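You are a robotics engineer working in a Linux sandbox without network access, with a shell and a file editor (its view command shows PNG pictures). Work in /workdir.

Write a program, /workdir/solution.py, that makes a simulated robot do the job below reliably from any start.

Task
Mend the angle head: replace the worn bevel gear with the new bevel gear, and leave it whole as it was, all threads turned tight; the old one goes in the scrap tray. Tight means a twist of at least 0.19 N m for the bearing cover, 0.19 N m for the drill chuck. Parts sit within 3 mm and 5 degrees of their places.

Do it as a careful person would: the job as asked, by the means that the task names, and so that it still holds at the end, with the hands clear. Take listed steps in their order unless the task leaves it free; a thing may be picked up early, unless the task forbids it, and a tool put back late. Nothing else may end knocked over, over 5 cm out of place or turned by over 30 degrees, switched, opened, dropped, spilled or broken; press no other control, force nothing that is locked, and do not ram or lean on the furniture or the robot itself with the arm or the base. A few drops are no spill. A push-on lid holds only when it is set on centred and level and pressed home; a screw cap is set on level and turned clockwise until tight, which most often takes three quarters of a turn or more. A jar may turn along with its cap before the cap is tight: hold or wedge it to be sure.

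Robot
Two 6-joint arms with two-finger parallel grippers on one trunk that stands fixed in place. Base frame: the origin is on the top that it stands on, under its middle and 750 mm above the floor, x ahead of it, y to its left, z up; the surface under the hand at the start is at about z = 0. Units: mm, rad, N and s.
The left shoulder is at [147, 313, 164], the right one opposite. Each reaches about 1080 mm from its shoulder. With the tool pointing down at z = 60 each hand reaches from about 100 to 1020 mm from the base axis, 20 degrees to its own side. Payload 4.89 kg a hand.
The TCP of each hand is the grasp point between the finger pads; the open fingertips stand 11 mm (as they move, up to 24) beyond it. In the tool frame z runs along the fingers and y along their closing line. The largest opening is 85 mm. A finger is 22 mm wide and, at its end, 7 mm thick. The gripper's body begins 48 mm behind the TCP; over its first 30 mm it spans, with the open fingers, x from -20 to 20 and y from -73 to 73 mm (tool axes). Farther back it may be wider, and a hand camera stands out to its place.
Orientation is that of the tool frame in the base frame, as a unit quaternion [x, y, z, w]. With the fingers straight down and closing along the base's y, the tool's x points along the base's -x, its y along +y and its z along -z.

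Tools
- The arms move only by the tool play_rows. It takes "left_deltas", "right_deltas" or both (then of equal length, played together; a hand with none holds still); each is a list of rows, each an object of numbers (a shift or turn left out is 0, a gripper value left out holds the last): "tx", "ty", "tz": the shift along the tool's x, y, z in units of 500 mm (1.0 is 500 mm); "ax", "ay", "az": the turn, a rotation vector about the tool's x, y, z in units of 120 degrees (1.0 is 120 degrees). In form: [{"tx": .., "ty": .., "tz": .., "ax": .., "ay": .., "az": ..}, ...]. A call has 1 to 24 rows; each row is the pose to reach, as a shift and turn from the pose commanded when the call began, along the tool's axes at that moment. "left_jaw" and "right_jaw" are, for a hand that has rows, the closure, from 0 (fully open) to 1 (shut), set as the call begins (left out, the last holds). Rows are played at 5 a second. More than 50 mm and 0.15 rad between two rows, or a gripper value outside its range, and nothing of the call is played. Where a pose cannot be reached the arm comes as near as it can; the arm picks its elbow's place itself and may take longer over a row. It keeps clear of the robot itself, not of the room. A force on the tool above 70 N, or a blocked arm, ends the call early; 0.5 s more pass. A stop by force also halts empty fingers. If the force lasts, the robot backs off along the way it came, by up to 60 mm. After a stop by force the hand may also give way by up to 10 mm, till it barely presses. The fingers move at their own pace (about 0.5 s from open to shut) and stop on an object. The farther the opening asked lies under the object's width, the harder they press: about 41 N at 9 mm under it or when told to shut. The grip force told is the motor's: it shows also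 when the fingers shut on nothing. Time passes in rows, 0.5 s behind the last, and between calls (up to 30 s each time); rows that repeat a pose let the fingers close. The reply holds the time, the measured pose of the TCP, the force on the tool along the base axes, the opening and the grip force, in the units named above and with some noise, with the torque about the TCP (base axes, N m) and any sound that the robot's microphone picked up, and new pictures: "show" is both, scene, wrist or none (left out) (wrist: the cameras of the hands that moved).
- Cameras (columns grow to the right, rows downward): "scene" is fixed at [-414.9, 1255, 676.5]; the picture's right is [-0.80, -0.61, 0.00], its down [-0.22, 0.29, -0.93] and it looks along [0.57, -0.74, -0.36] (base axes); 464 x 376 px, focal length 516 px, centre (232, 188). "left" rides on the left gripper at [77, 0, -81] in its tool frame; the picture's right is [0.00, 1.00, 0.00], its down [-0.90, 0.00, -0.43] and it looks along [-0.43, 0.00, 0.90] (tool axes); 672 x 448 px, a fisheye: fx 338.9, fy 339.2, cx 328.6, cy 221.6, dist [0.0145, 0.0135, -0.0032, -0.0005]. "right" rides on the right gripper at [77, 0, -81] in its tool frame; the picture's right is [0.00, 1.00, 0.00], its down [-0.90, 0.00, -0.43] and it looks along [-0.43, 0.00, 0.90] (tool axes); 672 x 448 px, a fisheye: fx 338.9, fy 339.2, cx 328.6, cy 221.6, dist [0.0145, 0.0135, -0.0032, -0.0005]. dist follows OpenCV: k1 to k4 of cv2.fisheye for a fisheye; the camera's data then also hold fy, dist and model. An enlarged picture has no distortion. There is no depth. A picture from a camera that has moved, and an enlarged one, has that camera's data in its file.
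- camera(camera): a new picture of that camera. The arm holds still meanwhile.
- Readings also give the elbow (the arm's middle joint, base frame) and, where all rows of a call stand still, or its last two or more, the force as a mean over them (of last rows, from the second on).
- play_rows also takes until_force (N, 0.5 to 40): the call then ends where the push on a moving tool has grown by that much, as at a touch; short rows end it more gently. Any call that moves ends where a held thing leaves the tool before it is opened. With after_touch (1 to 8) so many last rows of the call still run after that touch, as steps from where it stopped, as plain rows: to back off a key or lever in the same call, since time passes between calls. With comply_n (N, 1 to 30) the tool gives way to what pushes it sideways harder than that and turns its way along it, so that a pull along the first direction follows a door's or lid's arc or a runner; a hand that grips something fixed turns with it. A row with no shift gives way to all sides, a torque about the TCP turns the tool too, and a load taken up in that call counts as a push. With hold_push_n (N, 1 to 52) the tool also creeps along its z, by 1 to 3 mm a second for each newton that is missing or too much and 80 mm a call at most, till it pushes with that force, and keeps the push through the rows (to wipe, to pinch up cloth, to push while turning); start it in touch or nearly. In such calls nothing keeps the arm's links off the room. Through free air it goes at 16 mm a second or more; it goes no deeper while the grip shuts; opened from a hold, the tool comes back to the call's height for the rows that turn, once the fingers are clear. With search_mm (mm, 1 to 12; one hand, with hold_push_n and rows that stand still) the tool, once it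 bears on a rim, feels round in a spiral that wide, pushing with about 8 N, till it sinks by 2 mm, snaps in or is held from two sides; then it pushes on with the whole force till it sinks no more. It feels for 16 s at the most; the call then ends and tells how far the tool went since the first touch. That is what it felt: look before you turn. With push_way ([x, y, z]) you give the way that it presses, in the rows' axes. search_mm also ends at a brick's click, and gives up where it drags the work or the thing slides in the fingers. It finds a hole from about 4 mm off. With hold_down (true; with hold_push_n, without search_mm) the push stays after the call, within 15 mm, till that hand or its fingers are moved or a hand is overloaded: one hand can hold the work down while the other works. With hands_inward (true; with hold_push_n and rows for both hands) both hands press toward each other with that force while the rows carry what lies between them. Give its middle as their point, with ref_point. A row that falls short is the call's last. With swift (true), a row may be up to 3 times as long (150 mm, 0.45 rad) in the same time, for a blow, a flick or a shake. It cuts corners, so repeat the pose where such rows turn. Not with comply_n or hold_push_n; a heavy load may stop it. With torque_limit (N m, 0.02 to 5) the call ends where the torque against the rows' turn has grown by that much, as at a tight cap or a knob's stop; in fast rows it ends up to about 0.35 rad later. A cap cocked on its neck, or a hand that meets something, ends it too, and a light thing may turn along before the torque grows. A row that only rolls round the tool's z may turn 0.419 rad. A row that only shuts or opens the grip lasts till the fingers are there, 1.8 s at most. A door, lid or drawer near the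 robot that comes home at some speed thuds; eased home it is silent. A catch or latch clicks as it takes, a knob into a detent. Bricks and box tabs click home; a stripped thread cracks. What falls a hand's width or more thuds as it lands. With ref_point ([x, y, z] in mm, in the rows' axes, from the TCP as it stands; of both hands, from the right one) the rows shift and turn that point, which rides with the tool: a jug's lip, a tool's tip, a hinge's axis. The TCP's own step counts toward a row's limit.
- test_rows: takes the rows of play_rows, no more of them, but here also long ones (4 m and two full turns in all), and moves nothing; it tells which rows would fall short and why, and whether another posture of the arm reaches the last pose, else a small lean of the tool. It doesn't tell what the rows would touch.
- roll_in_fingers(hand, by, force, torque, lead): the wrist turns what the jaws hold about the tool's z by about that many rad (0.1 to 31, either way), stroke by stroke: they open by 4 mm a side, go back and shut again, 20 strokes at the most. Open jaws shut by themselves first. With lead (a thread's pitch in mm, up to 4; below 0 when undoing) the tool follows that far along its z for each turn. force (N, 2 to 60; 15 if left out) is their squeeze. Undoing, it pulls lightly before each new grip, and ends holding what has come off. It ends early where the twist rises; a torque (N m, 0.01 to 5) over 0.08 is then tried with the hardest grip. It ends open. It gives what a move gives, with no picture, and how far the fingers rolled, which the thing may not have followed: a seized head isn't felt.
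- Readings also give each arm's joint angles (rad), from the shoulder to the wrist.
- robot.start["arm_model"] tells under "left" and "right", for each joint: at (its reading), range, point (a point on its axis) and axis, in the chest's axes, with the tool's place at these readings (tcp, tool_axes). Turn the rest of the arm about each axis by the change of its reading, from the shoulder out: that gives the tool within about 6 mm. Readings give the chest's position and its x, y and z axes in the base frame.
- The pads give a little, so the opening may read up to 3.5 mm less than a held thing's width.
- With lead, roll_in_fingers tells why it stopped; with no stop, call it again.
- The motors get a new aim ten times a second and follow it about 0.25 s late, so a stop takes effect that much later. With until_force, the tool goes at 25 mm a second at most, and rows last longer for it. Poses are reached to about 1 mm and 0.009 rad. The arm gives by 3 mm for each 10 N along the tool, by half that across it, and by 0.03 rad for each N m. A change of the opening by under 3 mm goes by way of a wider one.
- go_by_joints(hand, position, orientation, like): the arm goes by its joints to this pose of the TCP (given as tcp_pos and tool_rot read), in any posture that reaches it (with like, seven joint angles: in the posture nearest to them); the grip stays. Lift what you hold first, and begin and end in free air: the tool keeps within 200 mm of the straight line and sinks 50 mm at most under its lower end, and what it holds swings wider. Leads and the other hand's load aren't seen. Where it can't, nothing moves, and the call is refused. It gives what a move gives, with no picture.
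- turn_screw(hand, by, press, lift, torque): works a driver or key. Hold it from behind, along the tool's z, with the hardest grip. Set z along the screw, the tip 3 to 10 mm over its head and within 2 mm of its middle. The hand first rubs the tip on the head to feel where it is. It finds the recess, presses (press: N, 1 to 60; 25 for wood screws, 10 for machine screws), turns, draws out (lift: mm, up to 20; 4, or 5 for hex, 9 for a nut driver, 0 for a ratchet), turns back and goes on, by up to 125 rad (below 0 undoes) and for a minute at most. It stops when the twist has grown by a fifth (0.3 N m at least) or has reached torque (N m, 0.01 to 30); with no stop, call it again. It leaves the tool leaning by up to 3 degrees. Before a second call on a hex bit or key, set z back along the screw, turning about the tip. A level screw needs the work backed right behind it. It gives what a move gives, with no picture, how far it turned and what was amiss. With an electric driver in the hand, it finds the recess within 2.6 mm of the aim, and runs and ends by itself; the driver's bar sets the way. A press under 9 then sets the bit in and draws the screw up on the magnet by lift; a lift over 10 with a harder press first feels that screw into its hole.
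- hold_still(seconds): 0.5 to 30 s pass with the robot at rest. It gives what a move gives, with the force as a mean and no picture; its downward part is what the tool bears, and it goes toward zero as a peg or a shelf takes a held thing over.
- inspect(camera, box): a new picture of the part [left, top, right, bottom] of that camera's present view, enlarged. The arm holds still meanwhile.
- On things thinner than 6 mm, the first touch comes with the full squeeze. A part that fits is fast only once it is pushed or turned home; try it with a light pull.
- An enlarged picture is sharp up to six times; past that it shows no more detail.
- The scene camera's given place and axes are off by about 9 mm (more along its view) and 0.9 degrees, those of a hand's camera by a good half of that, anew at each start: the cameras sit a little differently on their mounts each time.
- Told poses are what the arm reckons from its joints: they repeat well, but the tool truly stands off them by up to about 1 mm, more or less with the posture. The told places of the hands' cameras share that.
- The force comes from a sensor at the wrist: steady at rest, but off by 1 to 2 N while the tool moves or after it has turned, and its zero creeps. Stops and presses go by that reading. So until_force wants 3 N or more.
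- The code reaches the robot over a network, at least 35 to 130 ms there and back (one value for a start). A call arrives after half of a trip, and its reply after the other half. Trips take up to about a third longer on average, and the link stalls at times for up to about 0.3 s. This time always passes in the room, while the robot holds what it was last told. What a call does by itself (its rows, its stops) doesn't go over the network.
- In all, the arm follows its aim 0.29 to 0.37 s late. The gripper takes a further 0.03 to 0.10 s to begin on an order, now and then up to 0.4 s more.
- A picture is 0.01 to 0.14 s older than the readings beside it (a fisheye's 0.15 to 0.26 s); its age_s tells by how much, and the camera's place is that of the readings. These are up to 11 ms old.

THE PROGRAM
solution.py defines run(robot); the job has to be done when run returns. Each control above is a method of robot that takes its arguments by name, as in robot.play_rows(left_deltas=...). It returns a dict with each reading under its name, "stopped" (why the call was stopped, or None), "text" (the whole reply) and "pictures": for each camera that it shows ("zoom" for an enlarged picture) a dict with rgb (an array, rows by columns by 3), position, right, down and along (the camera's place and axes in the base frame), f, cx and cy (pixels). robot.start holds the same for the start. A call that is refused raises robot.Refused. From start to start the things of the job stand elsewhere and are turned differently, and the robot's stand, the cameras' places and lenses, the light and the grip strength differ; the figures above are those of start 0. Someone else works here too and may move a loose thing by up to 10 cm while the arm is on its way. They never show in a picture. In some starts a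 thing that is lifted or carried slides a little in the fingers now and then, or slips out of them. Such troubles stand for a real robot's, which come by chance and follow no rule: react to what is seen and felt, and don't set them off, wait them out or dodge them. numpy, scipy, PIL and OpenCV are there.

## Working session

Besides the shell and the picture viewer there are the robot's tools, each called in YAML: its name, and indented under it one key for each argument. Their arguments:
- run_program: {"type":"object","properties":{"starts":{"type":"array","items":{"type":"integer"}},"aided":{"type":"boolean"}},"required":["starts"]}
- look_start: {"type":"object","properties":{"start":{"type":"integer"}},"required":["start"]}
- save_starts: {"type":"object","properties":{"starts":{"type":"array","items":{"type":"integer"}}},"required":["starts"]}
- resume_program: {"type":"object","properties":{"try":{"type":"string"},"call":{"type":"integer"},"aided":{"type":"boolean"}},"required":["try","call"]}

Start 0 reads:
t: 0.0
left_tcp_pos: [519.9, 618.5, 399.3]
left_tool_rot: [-0.001, 1.0, 0.0, -0.001]
left_force: [0.0, 0.0, 0.0]
left_ft_torque: [0.0, 0.0, 0.0]
left_width: 85.1
left_grip_force: 0.2
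left_joint angles: [-0.679, -0.014, 0.0, 1.45, 1.436, 1.573, -0.677]
left_elbow: [60.0, 410.8, 588.8]
right_tcp_pos: [474.7, 16.3, 408.9]
right_tool_rot: [-0.001, 1.0, 0.0, 0.0]
right_force: [0.0, 0.0, 0.0]
right_ft_torque: [0.0, 0.0, 0.0]
right_width: 85.1
right_grip_force: 0.1
right_joint angles: [0.586, 0.243, 0.0, 1.136, 1.381, 1.571, 0.585]
right_elbow: [141.0, -357.9, 576.9]
chest position: [-0.1, -0.0, 164.0]
chest axes: [[1.0, -0.0004, 0.0], [0.0004, 1.0, 0.0], [0.0, 0.0, 1.0]]
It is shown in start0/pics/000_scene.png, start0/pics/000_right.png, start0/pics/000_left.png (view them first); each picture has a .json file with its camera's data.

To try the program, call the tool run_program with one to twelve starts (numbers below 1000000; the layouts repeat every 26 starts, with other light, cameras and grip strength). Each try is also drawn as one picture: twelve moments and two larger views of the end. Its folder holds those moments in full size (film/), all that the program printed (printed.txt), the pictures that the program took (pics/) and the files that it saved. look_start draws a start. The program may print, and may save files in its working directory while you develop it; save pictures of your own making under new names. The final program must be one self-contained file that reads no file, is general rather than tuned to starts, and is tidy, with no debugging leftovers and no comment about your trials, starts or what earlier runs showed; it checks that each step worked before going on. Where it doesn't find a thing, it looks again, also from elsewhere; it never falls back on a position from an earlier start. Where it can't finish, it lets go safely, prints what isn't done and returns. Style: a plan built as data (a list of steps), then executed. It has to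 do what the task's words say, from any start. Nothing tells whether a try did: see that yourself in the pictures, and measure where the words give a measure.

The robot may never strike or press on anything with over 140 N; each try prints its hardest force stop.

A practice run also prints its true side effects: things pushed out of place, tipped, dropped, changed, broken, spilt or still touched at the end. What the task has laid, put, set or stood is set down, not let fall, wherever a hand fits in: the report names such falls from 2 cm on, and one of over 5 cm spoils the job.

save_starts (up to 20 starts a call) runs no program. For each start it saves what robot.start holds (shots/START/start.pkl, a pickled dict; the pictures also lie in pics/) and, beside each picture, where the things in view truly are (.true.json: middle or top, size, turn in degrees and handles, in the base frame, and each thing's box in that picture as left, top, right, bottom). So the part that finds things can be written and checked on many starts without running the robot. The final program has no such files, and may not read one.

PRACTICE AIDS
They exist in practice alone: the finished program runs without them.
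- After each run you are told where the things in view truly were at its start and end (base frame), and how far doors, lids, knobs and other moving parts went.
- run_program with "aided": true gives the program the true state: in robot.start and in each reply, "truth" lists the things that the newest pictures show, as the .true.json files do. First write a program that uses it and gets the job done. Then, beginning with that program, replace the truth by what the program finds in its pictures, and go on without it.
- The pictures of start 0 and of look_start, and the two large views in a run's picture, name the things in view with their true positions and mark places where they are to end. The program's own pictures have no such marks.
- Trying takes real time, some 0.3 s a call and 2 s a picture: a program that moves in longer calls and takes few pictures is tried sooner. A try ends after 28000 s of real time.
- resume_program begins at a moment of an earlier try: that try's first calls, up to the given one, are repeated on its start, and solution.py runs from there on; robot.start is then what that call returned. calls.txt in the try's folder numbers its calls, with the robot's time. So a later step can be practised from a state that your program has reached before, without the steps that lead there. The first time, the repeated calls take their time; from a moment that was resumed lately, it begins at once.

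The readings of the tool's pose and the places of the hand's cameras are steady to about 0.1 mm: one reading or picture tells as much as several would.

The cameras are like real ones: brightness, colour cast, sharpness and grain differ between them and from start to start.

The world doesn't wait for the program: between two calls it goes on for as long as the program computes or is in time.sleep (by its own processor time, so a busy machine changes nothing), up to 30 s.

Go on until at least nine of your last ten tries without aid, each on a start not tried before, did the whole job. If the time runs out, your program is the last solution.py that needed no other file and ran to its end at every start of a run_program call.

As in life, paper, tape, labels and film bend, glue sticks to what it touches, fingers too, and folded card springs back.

```bash
cd /workdir; ls -laR . | head -50; cat start0/pics/*.json; nproc; free -g; python3 -c "import cv2, scipy, numpy; print(cv2.__version__, scipy.__version__, numpy.__version__)"
```

```text
.:
total 16
drwxr-xr-x  4 agent agent 4096 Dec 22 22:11 .
drwxr-xr-x 22 root  root  4096 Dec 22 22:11 ..
drwxr-xr-x  2 agent agent 4096 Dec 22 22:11 pics
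drwxr-xr-x  3 agent agent 4096 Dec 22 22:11 start0

./pics:
total 8
drwxr-xr-x 2 agent agent 4096 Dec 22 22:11 .
drwxr-xr-x 4 agent agent 4096 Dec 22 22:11 ..

./start0:
total 12
drwxr-xr-x 3 agent agent 4096 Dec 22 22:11 .
drwxr-xr-x 4 agent agent 4096 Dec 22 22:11 ..
drwxr-xr-x 2 agent agent 4096 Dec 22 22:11 pics

./start0/pics:
total 1096
drwxr-xr-x 2 agent agent   4096 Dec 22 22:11 .
drwxr-xr-x 3 agent agent   4096 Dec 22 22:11 ..
-rw-r--r-- 1 agent agent    268 Jan  1  1970 000_left.json
-rw-r--r-- 1 agent agent 346228 Jan  1  1970 000_left.png
-rw-r--r-- 1 agent agent    267 Jan  1  1970 000_right.json
-rw-r--r-- 1 agent agent 444803 Jan  1  1970 000_right.png
-rw-r--r-- 1 agent agent    198 Jan  1  1970 000_scene.json
-rw-r--r-- 1 agent agent 305147 Jan  1  1970 000_scene.png
{"position": [443.5, 619.2, 480.8], "right": [-0.0014, 1.0, 0.002], "down": [0.9032, 0.0004, 0.4291], "along": [0.4291, 0.0023, -0.9032], "f": 338.9, "cx": 328.6, "cy": 221.6, "fy": 339.2, "dist": [0.0145, 0.0135, -0.0032, -0.0005], "model": "fisheye", "age_s": 0.192}{"position": [397.3, 15.8, 490.1], "right": [-0.0013, 1.0, 0.001], "down": [0.9026, 0.0008, 0.4306], "along": [0.4306, 0.0014, -0.9026], "f": 338.9, "cx": 328.6, "cy": 221.6, "fy": 339.2, "dist": [0.0145, 0.0135, -0.0032, -0.0005], "model": "fisheye", "age_s": 0.242}{"position": [-414.9, 1255.0, 676.5], "right": [-0.7953, -0.6062, 0.0], "down": [-0.2194, 0.2879, -0.9322], "along": [0.5651, -0.7414, -0.3619], "f": 516.5, "cx": 232.0, "cy": 188.0, "age_s": 0.094}2
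               total        used        free      shared  buff/cache   available
Mem:               3           0           3           0           0           3
Swap:              0           0           0
4.12.0 1.16.1 2.3.5
```

View /workdir/start0/pics/000_scene.png

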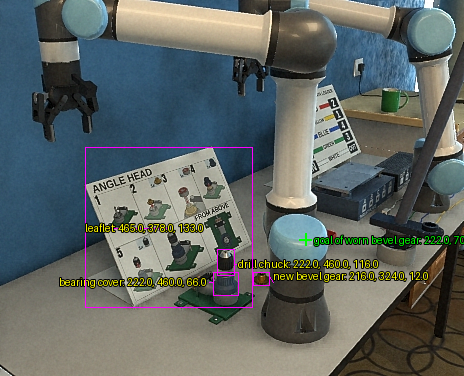

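View /workdir/start0/pics/000_right.png

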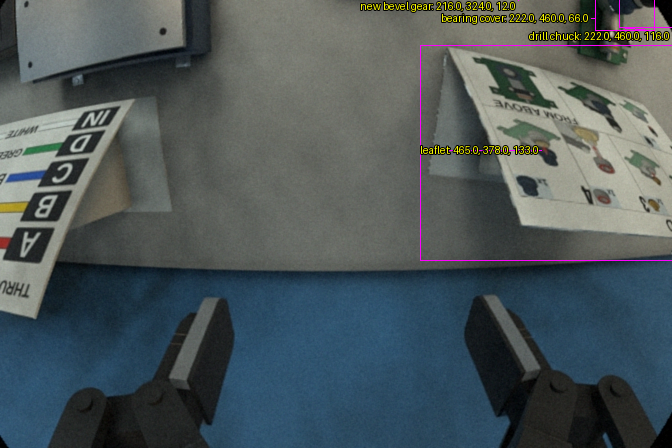

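View /workdir/start0/pics/000_left.png

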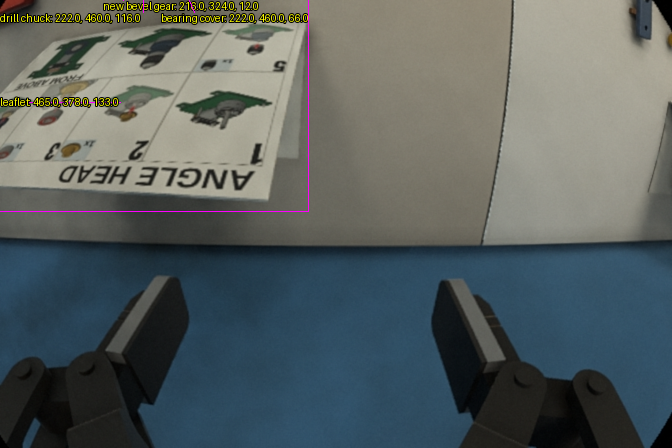

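save_starts:
  starts: [0,1,2,3,4,5,6,7,8,9,10,11,12,13,14,15,16,17,18,19]

```text
shots/0: start.pkl, pics/000_scene.true.json, pics/000_right.true.json, pics/000_left.true.json
shots/1: start.pkl, pics/000_scene.true.json, pics/000_right.true.json, pics/000_left.true.json
shots/2: start.pkl, pics/000_scene.true.json, pics/000_right.true.json, pics/000_left.true.json
shots/3: start.pkl, pics/000_scene.true.json, pics/000_right.true.json, pics/000_left.true.json
shots/4: start.pkl, pics/000_scene.true.json, pics/000_right.true.json, pics/000_left.true.json
shots/5: start.pkl, pics/000_scene.true.json, pics/000_right.true.json, pics/000_left.true.json
shots/6: start.pkl, pics/000_scene.true.json, pics/000_right.true.json, pics/000_left.true.json
shots/7: start.pkl, pics/000_scene.true.json, pics/000_right.true.json, pics/000_left.true.json
shots/8: start.pkl, pics/000_scene.true.json, pics/000_right.true.json, pics/000_left.true.json
shots/9: start.pkl, pics/000_scene.true.json, pics/000_right.true.json, pics/000_left.true.json
shots/10: start.pkl, pics/000_scene.true.json, pics/000_right.true.json, pics/000_left.true.json
shots/11: start.pkl, pics/000_scene.true.json, pics/000_right.true.json, pics/000_left.true.json
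shots/12: start.pkl, pics/000_scene.true.json, pics/000_right.true.json, pics/000_left.true.json
shots/13: start.pkl, pics/000_scene.true.json, pics/000_right.true.json, pics/000_left.true.json
shots/14: start.pkl, pics/000_scene.true.json, pics/000_right.true.json, pics/000_left.true.json
shots/15: start.pkl, pics/000_scene.true.json, pics/000_right.true.json, pics/000_left.true.json
shots/16: start.pkl, pics/000_scene.true.json, pics/000_right.true.json, pics/000_left.true.json
shots/17: start.pkl, pics/000_scene.true.json, pics/000_right.true.json, pics/000_left.true.json
shots/18: start.pkl, pics/000_scene.true.json, pics/000_right.true.json, pics/000_left.true.json
shots/19: start.pkl, pics/000_scene.true.json, pics/000_right.true.json, pics/000_left.true.json
```

look_start:
  start: 1

```text
t: 0.0
left_tcp_pos: [268.9, 390.8, 343.2]
left_tool_rot: [0.0, 1.0, -0.001, -0.001]
left_force: [0.0, 0.0, 0.0]
left_ft_torque: [0.0, 0.0, 0.0]
left_width: 85.2
left_grip_force: 0.0
left_joint angles: [-0.552, -0.81, 0.0, 2.047, 1.236, 1.571, -0.552]
left_elbow: [-197.9, 252.8, 456.9]
right_tcp_pos: [388.5, 4.1, 355.9]
right_tool_rot: [0.0, 1.0, 0.001, 0.0]
right_force: [0.0, 0.0, 0.0]
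right_ft_torque: [0.0, 0.0, 0.0]
right_width: 85.2
right_grip_force: 0.0
right_joint angles: [0.66, 0.065, 0.0, 1.48, 1.546, 1.571, 0.658]
right_elbow: [77.0, -398.1, 587.9]
chest position: [-0.0, -0.1, 163.9]
chest axes: [[1.0, -0.0004, 0.0], [0.0004, 1.0, 0.0], [0.0, 0.0, 1.0]]
pictures: runs/002_start1/pics/000_scene.png, runs/002_start1/pics/000_right.png, runs/002_start1/pics/000_left.png
```

```bash
cd /workdir; ls shots/0 shots/0/pics; for c in scene left right; do cat shots/0/pics/000_$c.true.json; echo; done; python3 -c "
import pickle
d=pickle.load(open('shots/0/start.pkl','rb'))
for k,v in d.items():
    if k=='pictures':
        for c,p in v.items(): print(c,{a:(b.shape if a=='rgb' else b) for a,b in p.items()})
    else: print(k,':',v)
"
```

```text
shots/0:
pics
start.pkl

shots/0/pics:
000_left.json
000_left.png
000_left.true.json
000_right.json
000_right.png
000_right.true.json
000_scene.json
000_scene.png
000_scene.true.json
{"time_s": 0.0, "things": [{"name": "new bevel gear", "centre": [216.0, 324.0, 12.0], "size": [41.0, 41.0, 23.0], "yaw": 1.0, "tilt": 0, "foot_top_z": [0.0, 23.0], "box": [253, 272, 269, 285]}, {"name": "bearing cover", "centre": [222.0, 460.0, 66.0], "size": [56.0, 56.0, 41.0], "yaw": -90.0, "tilt": 0, "foot_top_z": [45.0, 86.0], "box": [213, 272, 238, 295]}, {"name": "drill chuck", "centre": [222.0, 460.0, 116.0], "size": [37.0, 37.0, 55.0], "yaw": -90.0, "tilt": 0, "foot_top_z": [89.0, 144.0], "box": [217, 249, 234, 275]}, {"name": "head scrap", "top": [222.0, 70.0, 4.0], "size": [124.0, 94.0], "yaw": -92.0}, {"name": "leaflet", "centre": [465.0, 378.0, 133.0], "size": [420.0, 193.0, 265.0], "yaw": -94.0, "tilt": 0, "foot_top_z": [0.0, 265.0], "box": [85, 147, 252, 307]}]}
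{"time_s": 0.0, "things": [{"name": "new bevel gear", "centre": [216.0, 324.0, 12.0], "size": [41.0, 41.0, 23.0], "yaw": 1.0, "tilt": 0, "foot_top_z": [0.0, 23.0], "box": [103, -82, 143, -44]}, {"name": "bearing cover", "centre": [222.0, 460.0, 66.0], "size": [56.0, 56.0, 41.0], "yaw": -90.0, "tilt": 0, "foot_top_z": [45.0, 86.0], "box": [161, -121, 228, -64]}, {"name": "drill chuck", "centre": [222.0, 460.0, 116.0], "size": [37.0, 37.0, 55.0], "yaw": -90.0, "tilt": 0, "foot_top_z": [89.0, 144.0], "box": [143, -139, 212, -82]}, {"name": "head scrap", "top": [222.0, 70.0, 4.0], "size": [124.0, 94.0], "yaw": -92.0}, {"name": "leaflet", "centre": [465.0, 378.0, 133.0], "size": [420.0, 193.0, 265.0], "yaw": -94.0, "tilt": 0, "foot_top_z": [0.0, 265.0], "box": [-68, -1, 308, 211]}]}
{"time_s": 0.0, "things": [{"name": "new bevel gear", "centre": [216.0, 324.0, 12.0], "size": [41.0, 41.0, 23.0], "yaw": 1.0, "tilt": 0, "foot_top_z": [0.0, 23.0], "box": [522, -43, 558, -7]}, {"name": "bearing cover", "centre": [222.0, 460.0, 66.0], "size": [56.0, 56.0, 41.0], "yaw": -90.0, "tilt": 0, "foot_top_z": [45.0, 86.0], "box": [595, -35, 654, 30]}, {"name": "drill chuck", "centre": [222.0, 460.0, 116.0], "size": [37.0, 37.0, 55.0], "yaw": -90.0, "tilt": 0, "foot_top_z": [89.0, 144.0], "box": [619, -37, 681, 27]}, {"name": "head scrap", "top": [222.0, 70.0, 4.0], "size": [124.0, 94.0], "yaw": -92.0}, {"name": "leaflet", "centre": [465.0, 378.0, 133.0], "size": [420.0, 193.0, 265.0], "yaw": -94.0, "tilt": 0, "foot_top_z": [0.0, 265.0], "box": [420, 45, 725, 260]}]}
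stopped : None
text : t: 0.0
left_tcp_pos: [519.9, 618.5, 399.3]
left_tool_rot: [-0.001, 1.0, 0.0, -0.001]
left_force: [0.0, 0.0, 0.0]
left_ft_torque: [0.0, 0.0, 0.0]
left_width: 85.1
left_grip_force: 0.2
left_joint angles: [-0.679, -0.014, 0.0, 1.45, 1.436, 1.573, -0.677]
left_elbow: [60.0, 410.8, 588.8]
right_tcp_pos: [474.7, 16.3, 408.9]
right_tool_rot: [-0.001, 1.0, 0.0, 0.0]
right_force: [0.0, 0.0, 0.0]
right_ft_torque: [0.0, 0.0, 0.0]
right_width: 85.1
right_grip_force: 0.1
right_joint angles: [0.586, 0.243, 0.0, 1.136, 1.381, 1.571, 0.585]
right_elbow: [141.0, -357.9, 576.9]
chest position: [-0.1, -0.0, 164.0]
chest axes: [[1.0, -0.0004, 0.0], [0.0004, 1.0, 0.0], [0.0, 0.0, 1.0]]
t : 0.0
left_tcp_pos : [519.9, 618.5, 399.3]
left_tool_rot : [-0.001, 1.0, 0.0, -0.001]
left_force : [0.0, 0.0, 0.0]
left_ft_torque : [0.0, 0.0, 0.0]
left_width : 85.1
left_grip_force : 0.2
left_joint angles : [-0.679, -0.014, 0.0, 1.45, 1.436, 1.573, -0.677]
left_elbow : [60.0, 410.8, 588.8]
right_tcp_pos : [474.7, 16.3, 408.9]
right_tool_rot : [-0.001, 1.0, 0.0, 0.0]
right_force : [0.0, 0.0, 0.0]
right_ft_torque : [0.0, 0.0, 0.0]
right_width : 85.1
right_grip_force : 0.1
right_joint angles : [0.586, 0.243, 0.0, 1.136, 1.381, 1.571, 0.585]
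right_elbow : [141.0, -357.9, 576.9]
chest position : [-0.1, -0.0, 164.0]
chest axes : [[1.0, -0.0004, 0.0], [0.0004, 1.0, 0.0], [0.0, 0.0, 1.0]]
scene {'position': array([-414.9, 1255. ,  676.5]), 'right': array([-0.7953, -0.6062,  0.    ]), 'down': array([-0.2194,  0.2879, -0.9322]), 'along': array([ 0.5651, -0.7414, -0.3619]), 'f': 516.5, 'cx': 232.0, 'cy': 188.0, 'age_s': 0.094, 'rgb': (376, 464, 3)}
right {'position': array([397.3,  15.8, 490.1]), 'right': array([-0.0013,  1.    ,  0.001 ]), 'down': array([9.026e-01, 8.000e-04, 4.306e-01]), 'along': array([ 0.4306,  0.0014, -0.9026]), 'f': 338.9, 'cx': 328.6, 'cy': 221.6, 'fy': 339.2, 'dist': array([ 0.0145,  0.0135, -0.0032, -0.0005]), 'model': 'fisheye', 'age_s': 0.242, 'rgb': (448, 672, 3)}
left {'position': array([443.5, 619.2, 480.8]), 'right': array([-0.0014,  1.    ,  0.002 ]), 'down': array([9.032e-01, 4.000e-04, 4.291e-01]), 'along': array([ 0.4291,  0.0023, -0.9032]), 'f': 338.9, 'cx': 328.6, 'cy': 221.6, 'fy': 339.2, 'dist': array([ 0.0145,  0.0135, -0.0032, -0.0005]), 'model': 'fisheye', 'age_s': 0.192, 'rgb': (448, 672, 3)}
arm_model : {'left': {'at': [-0.67841, -0.01396, 0.0, 1.45037, 1.43606, 1.57202, -0.67649], 'range': [[-2.96706, 2.96706], [-1.65806, 1.95477], [0.0, 0.0], [0.03491, 2.86234], [-1.15192, 4.76475], [-2.96706, 2.96706], [-3.05433, 3.05433]], 'point': [[60.0, 420.0, 0.0], [146.6, 312.6, 0.0], [146.6, 312.6, 0.0], [59.8, 410.8, 425.0], [362.3, 654.6, 477.5], [441.9, 555.7, 477.5], [519.7, 618.6, 377.5]], 'axis': [[0.0, 0.0, -1.0], [-0.6275, 0.7786, 0.0], [0.0, 0.0, 0.0], [-0.6275, 0.7786, 0.0], [0.6275, -0.7786, 0.0], [0.7786, 0.6275, -0.0003], [0.0011, -0.0008, 1.0]], 'slides': [False, False, False, False, False, False, False], 'tcp': [519.6, 618.7, 235.4], 'tool_axes': [[-1.0, -0.0019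, 0.001], [-0.0019, 1.0, 0.0008], [-0.0011, 0.0008, -1.0]]}, 'right': {'at': [0.58695, 0.24278, 0.0, 1.13691, 1.37986, 1.57149, 0.58521], 'range': [[-2.96706, 2.96706], [-1.65806, 1.95477], [0.0, 0.0], [0.03491, 2.86234], [-1.15192, 4.76475], [-2.96706, 2.96706], [-3.05433, 3.05433]], 'point': [[60.0, -420.0, 0.0], [-16.4, -305.1, 0.0], [-16.4, -305.1, 0.0], [141.2, -357.6, 412.6], [461.6, -144.5, 487.0], [391.3, -38.7, 487.0], [474.6, 16.6, 387.1]], 'axis': [[0.0, 0.0, 1.0], [-0.5538, 0.8327, 0.0], [0.0, 0.0, 0.0], [-0.5538, 0.8327, 0.0], [0.5538, -0.8327, 0.0], [-0.8327, -0.5538, -0.0002], [0.0005, -0.0004, -1.0]], 'slides': [False, False, False, False, False, False, False], 'tcp': [474.7, 16.6, 245.0], 'tool_axes': [[-1.0, -0.0016, -0.0005], [-0.0016, 1.0, -0.0004], [0.0005, -0.0004, -1.0]]}}
```

View /workdir/runs/002_start1/pics/000_scene.png

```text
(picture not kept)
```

View /workdir/runs/002_start1/pics/000_left.png

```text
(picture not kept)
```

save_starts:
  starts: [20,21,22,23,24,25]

```text
shots/20: start.pkl, pics/000_scene.true.json, pics/000_right.true.json, pics/000_left.true.json
shots/21: start.pkl, pics/000_scene.true.json, pics/000_right.true.json, pics/000_left.true.json
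shots/22: start.pkl, pics/000_scene.true.json, pics/000_right.true.json, pics/000_left.true.json
shots/23: start.pkl, pics/000_scene.true.json, pics/000_right.true.json, pics/000_left.true.json
shots/24: start.pkl, pics/000_scene.true.json, pics/000_right.true.json, pics/000_left.true.json
shots/25: start.pkl, pics/000_scene.true.json, pics/000_right.true.json, pics/000_left.true.json
```

```bash
cd /workdir; mkdir -p dev view; cat > dev/survey.py <<'E'
import pickle, json, numpy as np, cv2
for s in range(26):
    d=pickle.load(open(f'shots/{s}/start.pkl','rb'))
    T={}
    for c in ['scene','left','right']:
        for t in json.load(open(f'shots/{s}/pics/000_{c}.true.json'))['things']: T[t['name']]=t
    print(s,'L',d['left_tcp_pos'],'R',d['right_tcp_pos'],'cam',d['pictures']['scene']['position'],d['pictures']['scene']['rgb'].shape, d['pictures']['left']['rgb'].shape, d['chest position'], d['arm_model']['left']['point'][0])
    for n,t in T.items(): print('    ',n,t.get('centre',t.get('top')),t['size'],t['yaw'])
for c in ['scene','left','right']:
    ims=[cv2.resize(pickle.load(open(f'shots/{s}/start.pkl','rb'))['pictures'][c]['rgb'],(400,300),interpolation=cv2.INTER_AREA) for s in range(26)]
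    for i,im in enumerate(ims): cv2.putText(im,str(i),(5,25),0,0.9,(255,255,0),2)
    ims+= [np.zeros_like(ims[0])]*4
    M=np.vstack([np.hstack(ims[i*5:i*5+5]) for i in range(6)])
    cv2.imwrite(f'view/all_{c}.png',M[...,::-1])
E
python3 dev/survey.py
```

```text
0 L [519.9, 618.5, 399.3] R [474.7, 16.3, 408.9] cam [-414.9 1255.   676.5] (376, 464, 3) (448, 672, 3) [-0.1, -0.0, 164.0] [60.0, 420.0, 0.0]
     new bevel gear [216.0, 324.0, 12.0] [41.0, 41.0, 23.0] 1.0
     bearing cover [222.0, 460.0, 66.0] [56.0, 56.0, 41.0] -90.0
     drill chuck [222.0, 460.0, 116.0] [37.0, 37.0, 55.0] -90.0
     head scrap [222.0, 70.0, 4.0] [124.0, 94.0] -92.0
     leaflet [465.0, 378.0, 133.0] [420.0, 193.0, 265.0] -94.0
1 L [268.9, 390.8, 343.2] R [388.5, 4.1, 355.9] cam [ 149.1 -384.4  787.7] (376, 464, 3) (448, 672, 3) [-0.0, -0.1, 163.9] [60.0, 420.0, 0.0]
     new bevel gear [235.0, 197.0, 12.0] [41.0, 41.0, 23.0] -127.0
     bearing cover [222.0, 360.0, 66.0] [56.0, 56.0, 41.0] -90.0
     drill chuck [222.0, 360.0, 116.0] [37.0, 37.0, 55.0] -90.0
     head scrap [222.0, -30.0, 4.0] [124.0, 94.0] -92.0
     leaflet [469.0, 468.0, 133.0] [420.0, 193.0, 265.0] -74.0
     scrap tray [222.0, -30.0, 14.0] [130.0, 100.0, 28.0] -92.0
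2 L [399.1, 549.0, 413.0] R [388.8, 3.6, 367.8] cam [-127.2 1072.8  440.5] (376, 464, 3) (448, 672, 3) [0.1, 0.2, 163.9] [60.0, 420.0, 0.0]
     new bevel gear [264.0, 291.0, 12.0] [41.0, 41.0, 23.0] 176.0
     bearing cover [222.0, 460.0, 66.0] [56.0, 56.0, 41.0] -90.0
     drill chuck [222.0, 460.0, 116.0] [37.0, 37.0, 55.0] -90.0
     head scrap [144.0, 135.0, 4.0] [124.0, 94.0] -98.0
     leaflet [536.0, 453.0, 133.0] [420.0, 193.0, 265.0] -84.0
3 L [429.6, 503.1, 357.3] R [381.3, 75.7, 388.1] cam [-472.4 1237.8  703.8] (376, 464, 3) (448, 672, 3) [0.0, 0.1, 163.8] [60.0, 420.0, 0.0]
     new bevel gear [213.0, 279.0, 12.0] [41.0, 41.0, 23.0] 134.0
     bearing cover [222.0, 460.0, 66.0] [56.0, 56.0, 41.0] -90.0
     drill chuck [222.0, 460.0, 116.0] [37.0, 37.0, 55.0] -90.0
     head scrap [222.0, 70.0, 4.0] [124.0, 94.0] -92.0
     leaflet [524.0, 580.0, 133.0] [420.0, 193.0, 265.0] -77.0
     scrap tray [222.0, 70.0, 14.0] [130.0, 100.0, 28.0] -92.0
4 L [457.0, 552.9, 387.7] R [471.8, 52.6, 392.6] cam [ -94.9 1401.3  667.4] (376, 464, 3) (448, 672, 3) [0.2, 0.1, 164.0] [60.0, 420.0, 0.0]
     new bevel gear [239.0, 190.0, 12.0] [41.0, 41.0, 23.0] 90.0
     bearing cover [222.0, 460.0, 66.0] [56.0, 56.0, 41.0] -90.0
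     drill chuck [222.0, 460.0, 116.0] [37.0, 37.0, 55.0] -90.0
     head scrap [111.0, 259.0, 4.0] [124.0, 94.0] 93.0
     leaflet [533.0, 379.0, 133.0] [420.0, 193.0, 265.0] -104.0
5 L [347.1, 440.6, 360.0] R [387.8, 21.0, 425.1] cam [  12.6 -515.3  482.8] (376, 464, 3) (448, 672, 3) [-0.0, -0.2, 163.8] [60.0, 420.0, 0.0]
     new bevel gear [261.0, 153.0, 12.0] [41.0, 41.0, 23.0] 180.0
     bearing cover [222.0, 360.0, 66.0] [56.0, 56.0, 41.0] -90.0
     drill chuck [222.0, 360.0, 116.0] [37.0, 37.0, 55.0] -90.0
     head scrap [120.0, 137.0, 4.0] [124.0, 94.0] -85.0
     leaflet [490.0, 418.0, 133.0] [420.0, 193.0, 265.0] -83.0
6 L [493.0, 531.0, 350.1] R [387.2, 32.5, 372.4] cam [ 281.6 1152.3  444.9] (376, 464, 3) (448, 672, 3) [0.1, -0.1, 163.9] [60.0, 420.0, 0.0]
     new bevel gear [156.0, 180.0, 12.0] [41.0, 41.0, 23.0] 46.0
     bearing cover [222.0, 460.0, 66.0] [56.0, 56.0, 41.0] -90.0
     drill chuck [222.0, 460.0, 116.0] [37.0, 37.0, 55.0] -90.0
     head scrap [288.0, 289.0, 4.0] [124.0, 94.0] -173.0
     leaflet [547.0, 419.0, 133.0] [420.0, 193.0, 265.0] -105.0
7 L [347.3, 441.7, 428.0] R [384.5, 55.6, 389.3] cam [ 213.7 1053.2  570.2] (376, 464, 3) (448, 672, 3) [0.1, -0.0, 163.9] [60.0, 420.0, 0.0]
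     new bevel gear [221.0, 196.0, 12.0] [41.0, 41.0, 23.0] 66.0
     bearing cover [222.0, 360.0, 66.0] [56.0, 56.0, 41.0] -90.0
     drill chuck [222.0, 360.0, 116.0] [37.0, 37.0, 55.0] -90.0
     head scrap [222.0, -30.0, 4.0] [124.0, 94.0] -92.0
     leaflet [535.0, 394.0, 133.0] [420.0, 193.0, 265.0] -108.0
     scrap tray [222.0, -30.0, 14.0] [130.0, 100.0, 28.0] -92.0
8 L [426.4, 562.6, 418.1] R [388.4, 1.3, 382.0] cam [ 257.7 -536.4  384.4] (376, 464, 3) (448, 672, 3) [-0.0, -0.0, 164.1] [60.0, 420.0, 0.0]
     new bevel gear [207.0, 136.0, 12.0] [41.0, 41.0, 23.0] -110.0
     bearing cover [222.0, 460.0, 66.0] [56.0, 56.0, 41.0] -90.0
     drill chuck [222.0, 460.0, 116.0] [37.0, 37.0, 55.0] -90.0
     head scrap [262.0, 315.0, 4.0] [124.0, 94.0] 59.0
     leaflet [546.0, 376.0, 133.0] [420.0, 193.0, 265.0] -76.0
9 L [489.0, 537.2, 402.8] R [380.8, 76.6, 414.9] cam [-240.3  961.7  451.7] (376, 464, 3) (448, 672, 3) [-0.0, 0.2, 164.1] [60.0, 420.0, 0.0]
     new bevel gear [259.0, 362.0, 12.0] [41.0, 41.0, 23.0] 55.0
     bearing cover [222.0, 460.0, 66.0] [56.0, 56.0, 41.0] -90.0
     drill chuck [222.0, 460.0, 116.0] [37.0, 37.0, 55.0] -90.0
     head scrap [278.0, 240.0, 4.0] [124.0, 94.0] -11.0
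     leaflet [514.0, 499.0, 133.0] [420.0, 193.0, 265.0] -80.0
10 L [545.9, 577.4, 394.0] R [467.5, 80.8, 342.0] cam [ -12.8 -625.9  384.4] (376, 464, 3) (448, 672, 3) [-0.1, 0.1, 164.1] [60.0, 420.0, 0.0]
     new bevel gear [192.0, 204.0, 12.0] [41.0, 41.0, 23.0] -12.0
     bearing cover [222.0, 360.0, 66.0] [56.0, 56.0, 41.0] -90.0
     drill chuck [222.0, 360.0, 116.0] [37.0, 37.0, 55.0] -90.0
     head scrap [222.0, -30.0, 4.0] [124.0, 94.0] -92.0
     leaflet [507.0, 429.0, 133.0] [420.0, 193.0, 265.0] -82.0
     scrap tray [222.0, -30.0, 14.0] [130.0, 100.0, 28.0] -92.0
11 L [467.9, 602.1, 408.2] R [388.4, 8.5, 426.8] cam [-586.4 1214.9  516.5] (376, 464, 3) (448, 672, 3) [0.0, 0.0, 164.0] [60.0, 420.0, 0.0]
     new bevel gear [360.0, 312.0, 12.0] [41.0, 41.0, 23.0] -177.0
     bearing cover [222.0, 460.0, 66.0] [56.0, 56.0, 41.0] -90.0
     drill chuck [222.0, 460.0, 116.0] [37.0, 37.0, 55.0] -90.0
     head scrap [166.0, 102.0, 4.0] [124.0, 94.0] -90.0
     leaflet [509.0, 428.0, 133.0] [420.0, 193.0, 265.0] -93.0
12 L [473.8, 620.8, 341.7] R [386.5, 42.7, 407.8] cam [-373.3 1384.2  556.3] (376, 464, 3) (448, 672, 3) [0.2, 0.0, 164.2] [60.0, 420.0, 0.0]
     new bevel gear [261.0, 250.0, 12.0] [41.0, 41.0, 23.0] 3.0
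     bearing cover [222.0, 460.0, 66.0] [56.0, 56.0, 41.0] -90.0
     drill chuck [222.0, 460.0, 116.0] [37.0, 37.0, 55.0] -90.0
     head scrap [100.0, 202.0, 4.0] [124.0, 94.0] 21.0
     leaflet [480.0, 494.0, 133.0] [420.0, 193.0, 265.0] -80.0
13 L [214.7, 323.8, 324.1] R [384.2, 55.9, 363.1] cam [ -20.  1063.   542.2] (376, 464, 3) (448, 672, 3) [-0.0, 0.0, 164.0] [60.0, 420.0, 0.0]
     new bevel gear [197.0, 89.0, 12.0] [41.0, 41.0, 23.0] 121.0
     bearing cover [222.0, 360.0, 66.0] [56.0, 56.0, 41.0] -90.0
     drill chuck [222.0, 360.0, 116.0] [37.0, 37.0, 55.0] -90.0
     head scrap [130.0, 244.0, 4.0] [124.0, 94.0] -89.0
     scrap tray [130.0, 244.0, 14.0] [130.0, 100.0, 28.0] -89.0
     leaflet [546.0, 372.0, 133.0] [420.0, 193.0, 265.0] -98.0
14 L [347.0, 844.4, 375.6] R [384.7, 54.7, 323.7] cam [-220.1 1560.   639.7] (376, 464, 3) (448, 672, 3) [0.1, 0.0, 163.9] [60.0, 420.0, 0.0]
     new bevel gear [203.0, 316.0, 12.0] [41.0, 41.0, 23.0] -1.0
     bearing cover [222.0, 510.0, 66.0] [56.0, 56.0, 41.0] -90.0
     drill chuck [222.0, 510.0, 116.0] [37.0, 37.0, 55.0] -90.0
     head scrap [286.0, 216.0, 4.0] [124.0, 94.0] 8.0
     scrap tray [286.0, 216.0, 14.0] [130.0, 100.0, 28.0] 8.0
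     leaflet [470.0, 629.0, 133.0] [420.0, 193.0, 265.0] -94.0
15 L [313.3, 785.8, 483.6] R [653.6, -281.8, 272.1] cam [-1107.2 -1525.9   980.2] (376, 464, 3) (448, 672, 3) [0.0, -0.1, 163.9] [60.0, 420.0, 0.0]
     new bevel gear [263.0, 362.0, 12.0] [41.0, 41.0, 23.0] -150.0
     bearing cover [222.0, 460.0, 66.0] [56.0, 56.0, 41.0] -90.0
     drill chuck [222.0, 460.0, 116.0] [37.0, 37.0, 55.0] -90.0
     head scrap [100.0, 281.0, 4.0] [124.0, 94.0] -82.0
     wiring chart [511.0, -460.0, 163.0] [420.0, 193.0, 325.0] -90.0
16 L [347.2, 520.3, 357.5] R [381.7, 72.4, 402.0] cam [-222.7  991.6  455.6] (376, 464, 3) (448, 672, 3) [0.1, 0.1, 164.1] [60.0, 420.0, 0.0]
     new bevel gear [288.0, 339.0, 12.0] [41.0, 41.0, 23.0] 74.0
     bearing cover [222.0, 460.0, 66.0] [56.0, 56.0, 41.0] -90.0
     drill chuck [222.0, 460.0, 116.0] [37.0, 37.0, 55.0] -90.0
     head scrap [242.0, 195.0, 4.0] [124.0, 94.0] -58.0
     leaflet [511.0, 515.0, 133.0] [420.0, 193.0, 265.0] -76.0
     scrap tray [242.0, 195.0, 14.0] [130.0, 100.0, 28.0] -58.0
17 L [424.1, 444.6, 321.3] R [384.5, 56.1, 342.5] cam [ 302.1 1076.5  477.7] (376, 464, 3) (448, 672, 3) [-0.1, -0.1, 164.0] [60.0, 420.0, 0.0]
     new bevel gear [194.0, 355.0, 12.0] [41.0, 41.0, 23.0] -1.0
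     bearing cover [222.0, 460.0, 66.0] [56.0, 56.0, 41.0] -90.0
     drill chuck [222.0, 460.0, 116.0] [37.0, 37.0, 55.0] -90.0
     head scrap [199.0, 159.0, 4.0] [124.0, 94.0] -49.0
     leaflet [506.0, 360.0, 133.0] [420.0, 193.0, 265.0] -109.0
     scrap tray [199.0, 159.0, 14.0] [130.0, 100.0, 28.0] -49.0
18 L [479.5, 557.8, 403.3] R [467.1, 87.0, 354.9] cam [ 133.8 1104.4  563. ] (376, 464, 3) (448, 672, 3) [0.1, -0.1, 164.2] [60.0, 420.0, 0.0]
     new bevel gear [184.0, 284.0, 12.0] [41.0, 41.0, 23.0] 171.0
     bearing cover [222.0, 460.0, 66.0] [56.0, 56.0, 41.0] -90.0
     drill chuck [222.0, 460.0, 116.0] [37.0, 37.0, 55.0] -90.0
     head scrap [245.0, 164.0, 4.0] [124.0, 94.0] -149.0
     leaflet [540.0, 424.0, 133.0] [420.0, 193.0, 265.0] -102.0
     scrap tray [245.0, 164.0, 14.0] [130.0, 100.0, 28.0] -149.0
19 L [274.9, 387.1, 328.0] R [384.3, 59.0, 385.7] cam [-413.4 1287.   447.6] (376, 464, 3) (448, 672, 3) [-0.1, 0.1, 164.0] [60.0, 420.0, 0.0]
     new bevel gear [268.0, 207.0, 12.0] [41.0, 41.0, 23.0] -140.0
     bearing cover [222.0, 360.0, 66.0] [56.0, 56.0, 41.0] -90.0
     drill chuck [222.0, 360.0, 116.0] [37.0, 37.0, 55.0] -90.0
     head scrap [154.0, 112.0, 4.0] [124.0, 94.0] -73.0
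     leaflet [478.0, 467.0, 133.0] [420.0, 193.0, 265.0] -74.0
     scrap tray [154.0, 112.0, 14.0] [130.0, 100.0, 28.0] -73.0
20 L [376.8, 415.7, 416.2] R [474.3, 8.8, 387.5] cam [  62.7 1409.6  579. ] (376, 464, 3) (448, 672, 3) [0.0, -0.1, 163.8] [60.0, 420.0, 0.0]
     new bevel gear [213.0, 41.0, 12.0] [41.0, 41.0, 23.0] 115.0
     bearing cover [222.0, 360.0, 66.0] [56.0, 56.0, 41.0] -90.0
     drill chuck [222.0, 360.0, 116.0] [37.0, 37.0, 55.0] -90.0
     head scrap [204.0, 192.0, 4.0] [124.0, 94.0] 89.0
     leaflet [503.0, 385.0, 133.0] [420.0, 193.0, 265.0] -101.0
21 L [165.5, 678.7, 330.6] R [387.2, 26.5, 358.1] cam [-769.2 -295.   603.5] (376, 464, 3) (448, 672, 3) [0.1, -0.1, 164.0] [60.0, 420.0, 0.0]
     new bevel gear [213.0, 152.0, 12.0] [41.0, 41.0, 23.0] 26.0
     bearing cover [222.0, 410.0, 66.0] [56.0, 56.0, 41.0] -90.0
     drill chuck [222.0, 410.0, 116.0] [37.0, 37.0, 55.0] -90.0
     head scrap [112.0, 171.0, 4.0] [124.0, 94.0] 87.0
22 L [446.5, 484.0, 387.7] R [382.1, 70.3, 402.7] cam [-891.7 1461.   445.4] (376, 464, 3) (448, 672, 3) [0.3, -0.2, 164.0] [60.0, 420.0, 0.0]
     new bevel gear [132.0, 12.0, 12.0] [41.0, 41.0, 23.0] 164.0
     bearing cover [222.0, 360.0, 66.0] [56.0, 56.0, 41.0] -90.0
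     drill chuck [222.0, 360.0, 116.0] [37.0, 37.0, 55.0] -90.0
     head scrap [189.0, 184.0, 4.0] [124.0, 94.0] 6.0
     leaflet [497.0, 411.0, 133.0] [420.0, 193.0, 265.0] -93.0
23 L [496.1, 604.1, 416.6] R [388.1, 13.0, 377.4] cam [ 101.1 1144.   477.9] (376, 464, 3) (448, 672, 3) [-0.0, -0.1, 163.8] [60.0, 420.0, 0.0]
     new bevel gear [244.0, 574.0, 12.0] [41.0, 41.0, 23.0] 117.0
     bearing cover [222.0, 460.0, 66.0] [56.0, 56.0, 41.0] -90.0
     drill chuck [222.0, 460.0, 116.0] [37.0, 37.0, 55.0] -90.0
     head scrap [222.0, 70.0, 4.0] [124.0, 94.0] -92.0
     leaflet [540.0, 489.0, 133.0] [420.0, 193.0, 265.0] -96.0
     scrap tray [222.0, 70.0, 14.0] [130.0, 100.0, 28.0] -92.0
24 L [364.2, 426.5, 387.4] R [383.7, 56.5, 332.9] cam [ -22.6 1141.8  379.2] (376, 464, 3) (448, 672, 3) [0.0, 0.0, 164.0] [60.0, 420.0, 0.0]
     new bevel gear [154.0, 241.0, 12.0] [41.0, 41.0, 23.0] -13.0
     bearing cover [222.0, 360.0, 66.0] [56.0, 56.0, 41.0] -90.0
     drill chuck [222.0, 360.0, 116.0] [37.0, 37.0, 55.0] -90.0
     head scrap [120.0, 116.0, 4.0] [124.0, 94.0] -170.0
     leaflet [530.0, 407.0, 133.0] [420.0, 193.0, 265.0] -99.0
     scrap tray [120.0, 116.0, 14.0] [130.0, 100.0, 28.0] -170.0
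25 L [437.7, 472.9, 345.4] R [386.4, 38.0, 404.5] cam [ 100.3 1051.4  510.6] (376, 464, 3) (448, 672, 3) [-0.0, 0.0, 164.1] [60.0, 420.0, 0.0]
     new bevel gear [287.0, 290.0, 12.0] [41.0, 41.0, 23.0] -150.0
     bearing cover [222.0, 460.0, 66.0] [56.0, 56.0, 41.0] -90.0
     drill chuck [222.0, 460.0, 116.0] [37.0, 37.0, 55.0] -90.0
     head scrap [222.0, 70.0, 4.0] [124.0, 94.0] -92.0
     leaflet [535.0, 374.0, 133.0] [420.0, 193.0, 265.0] -100.0
     scrap tray [222.0, 70.0, 14.0] [130.0, 100.0, 28.0] -92.0
```

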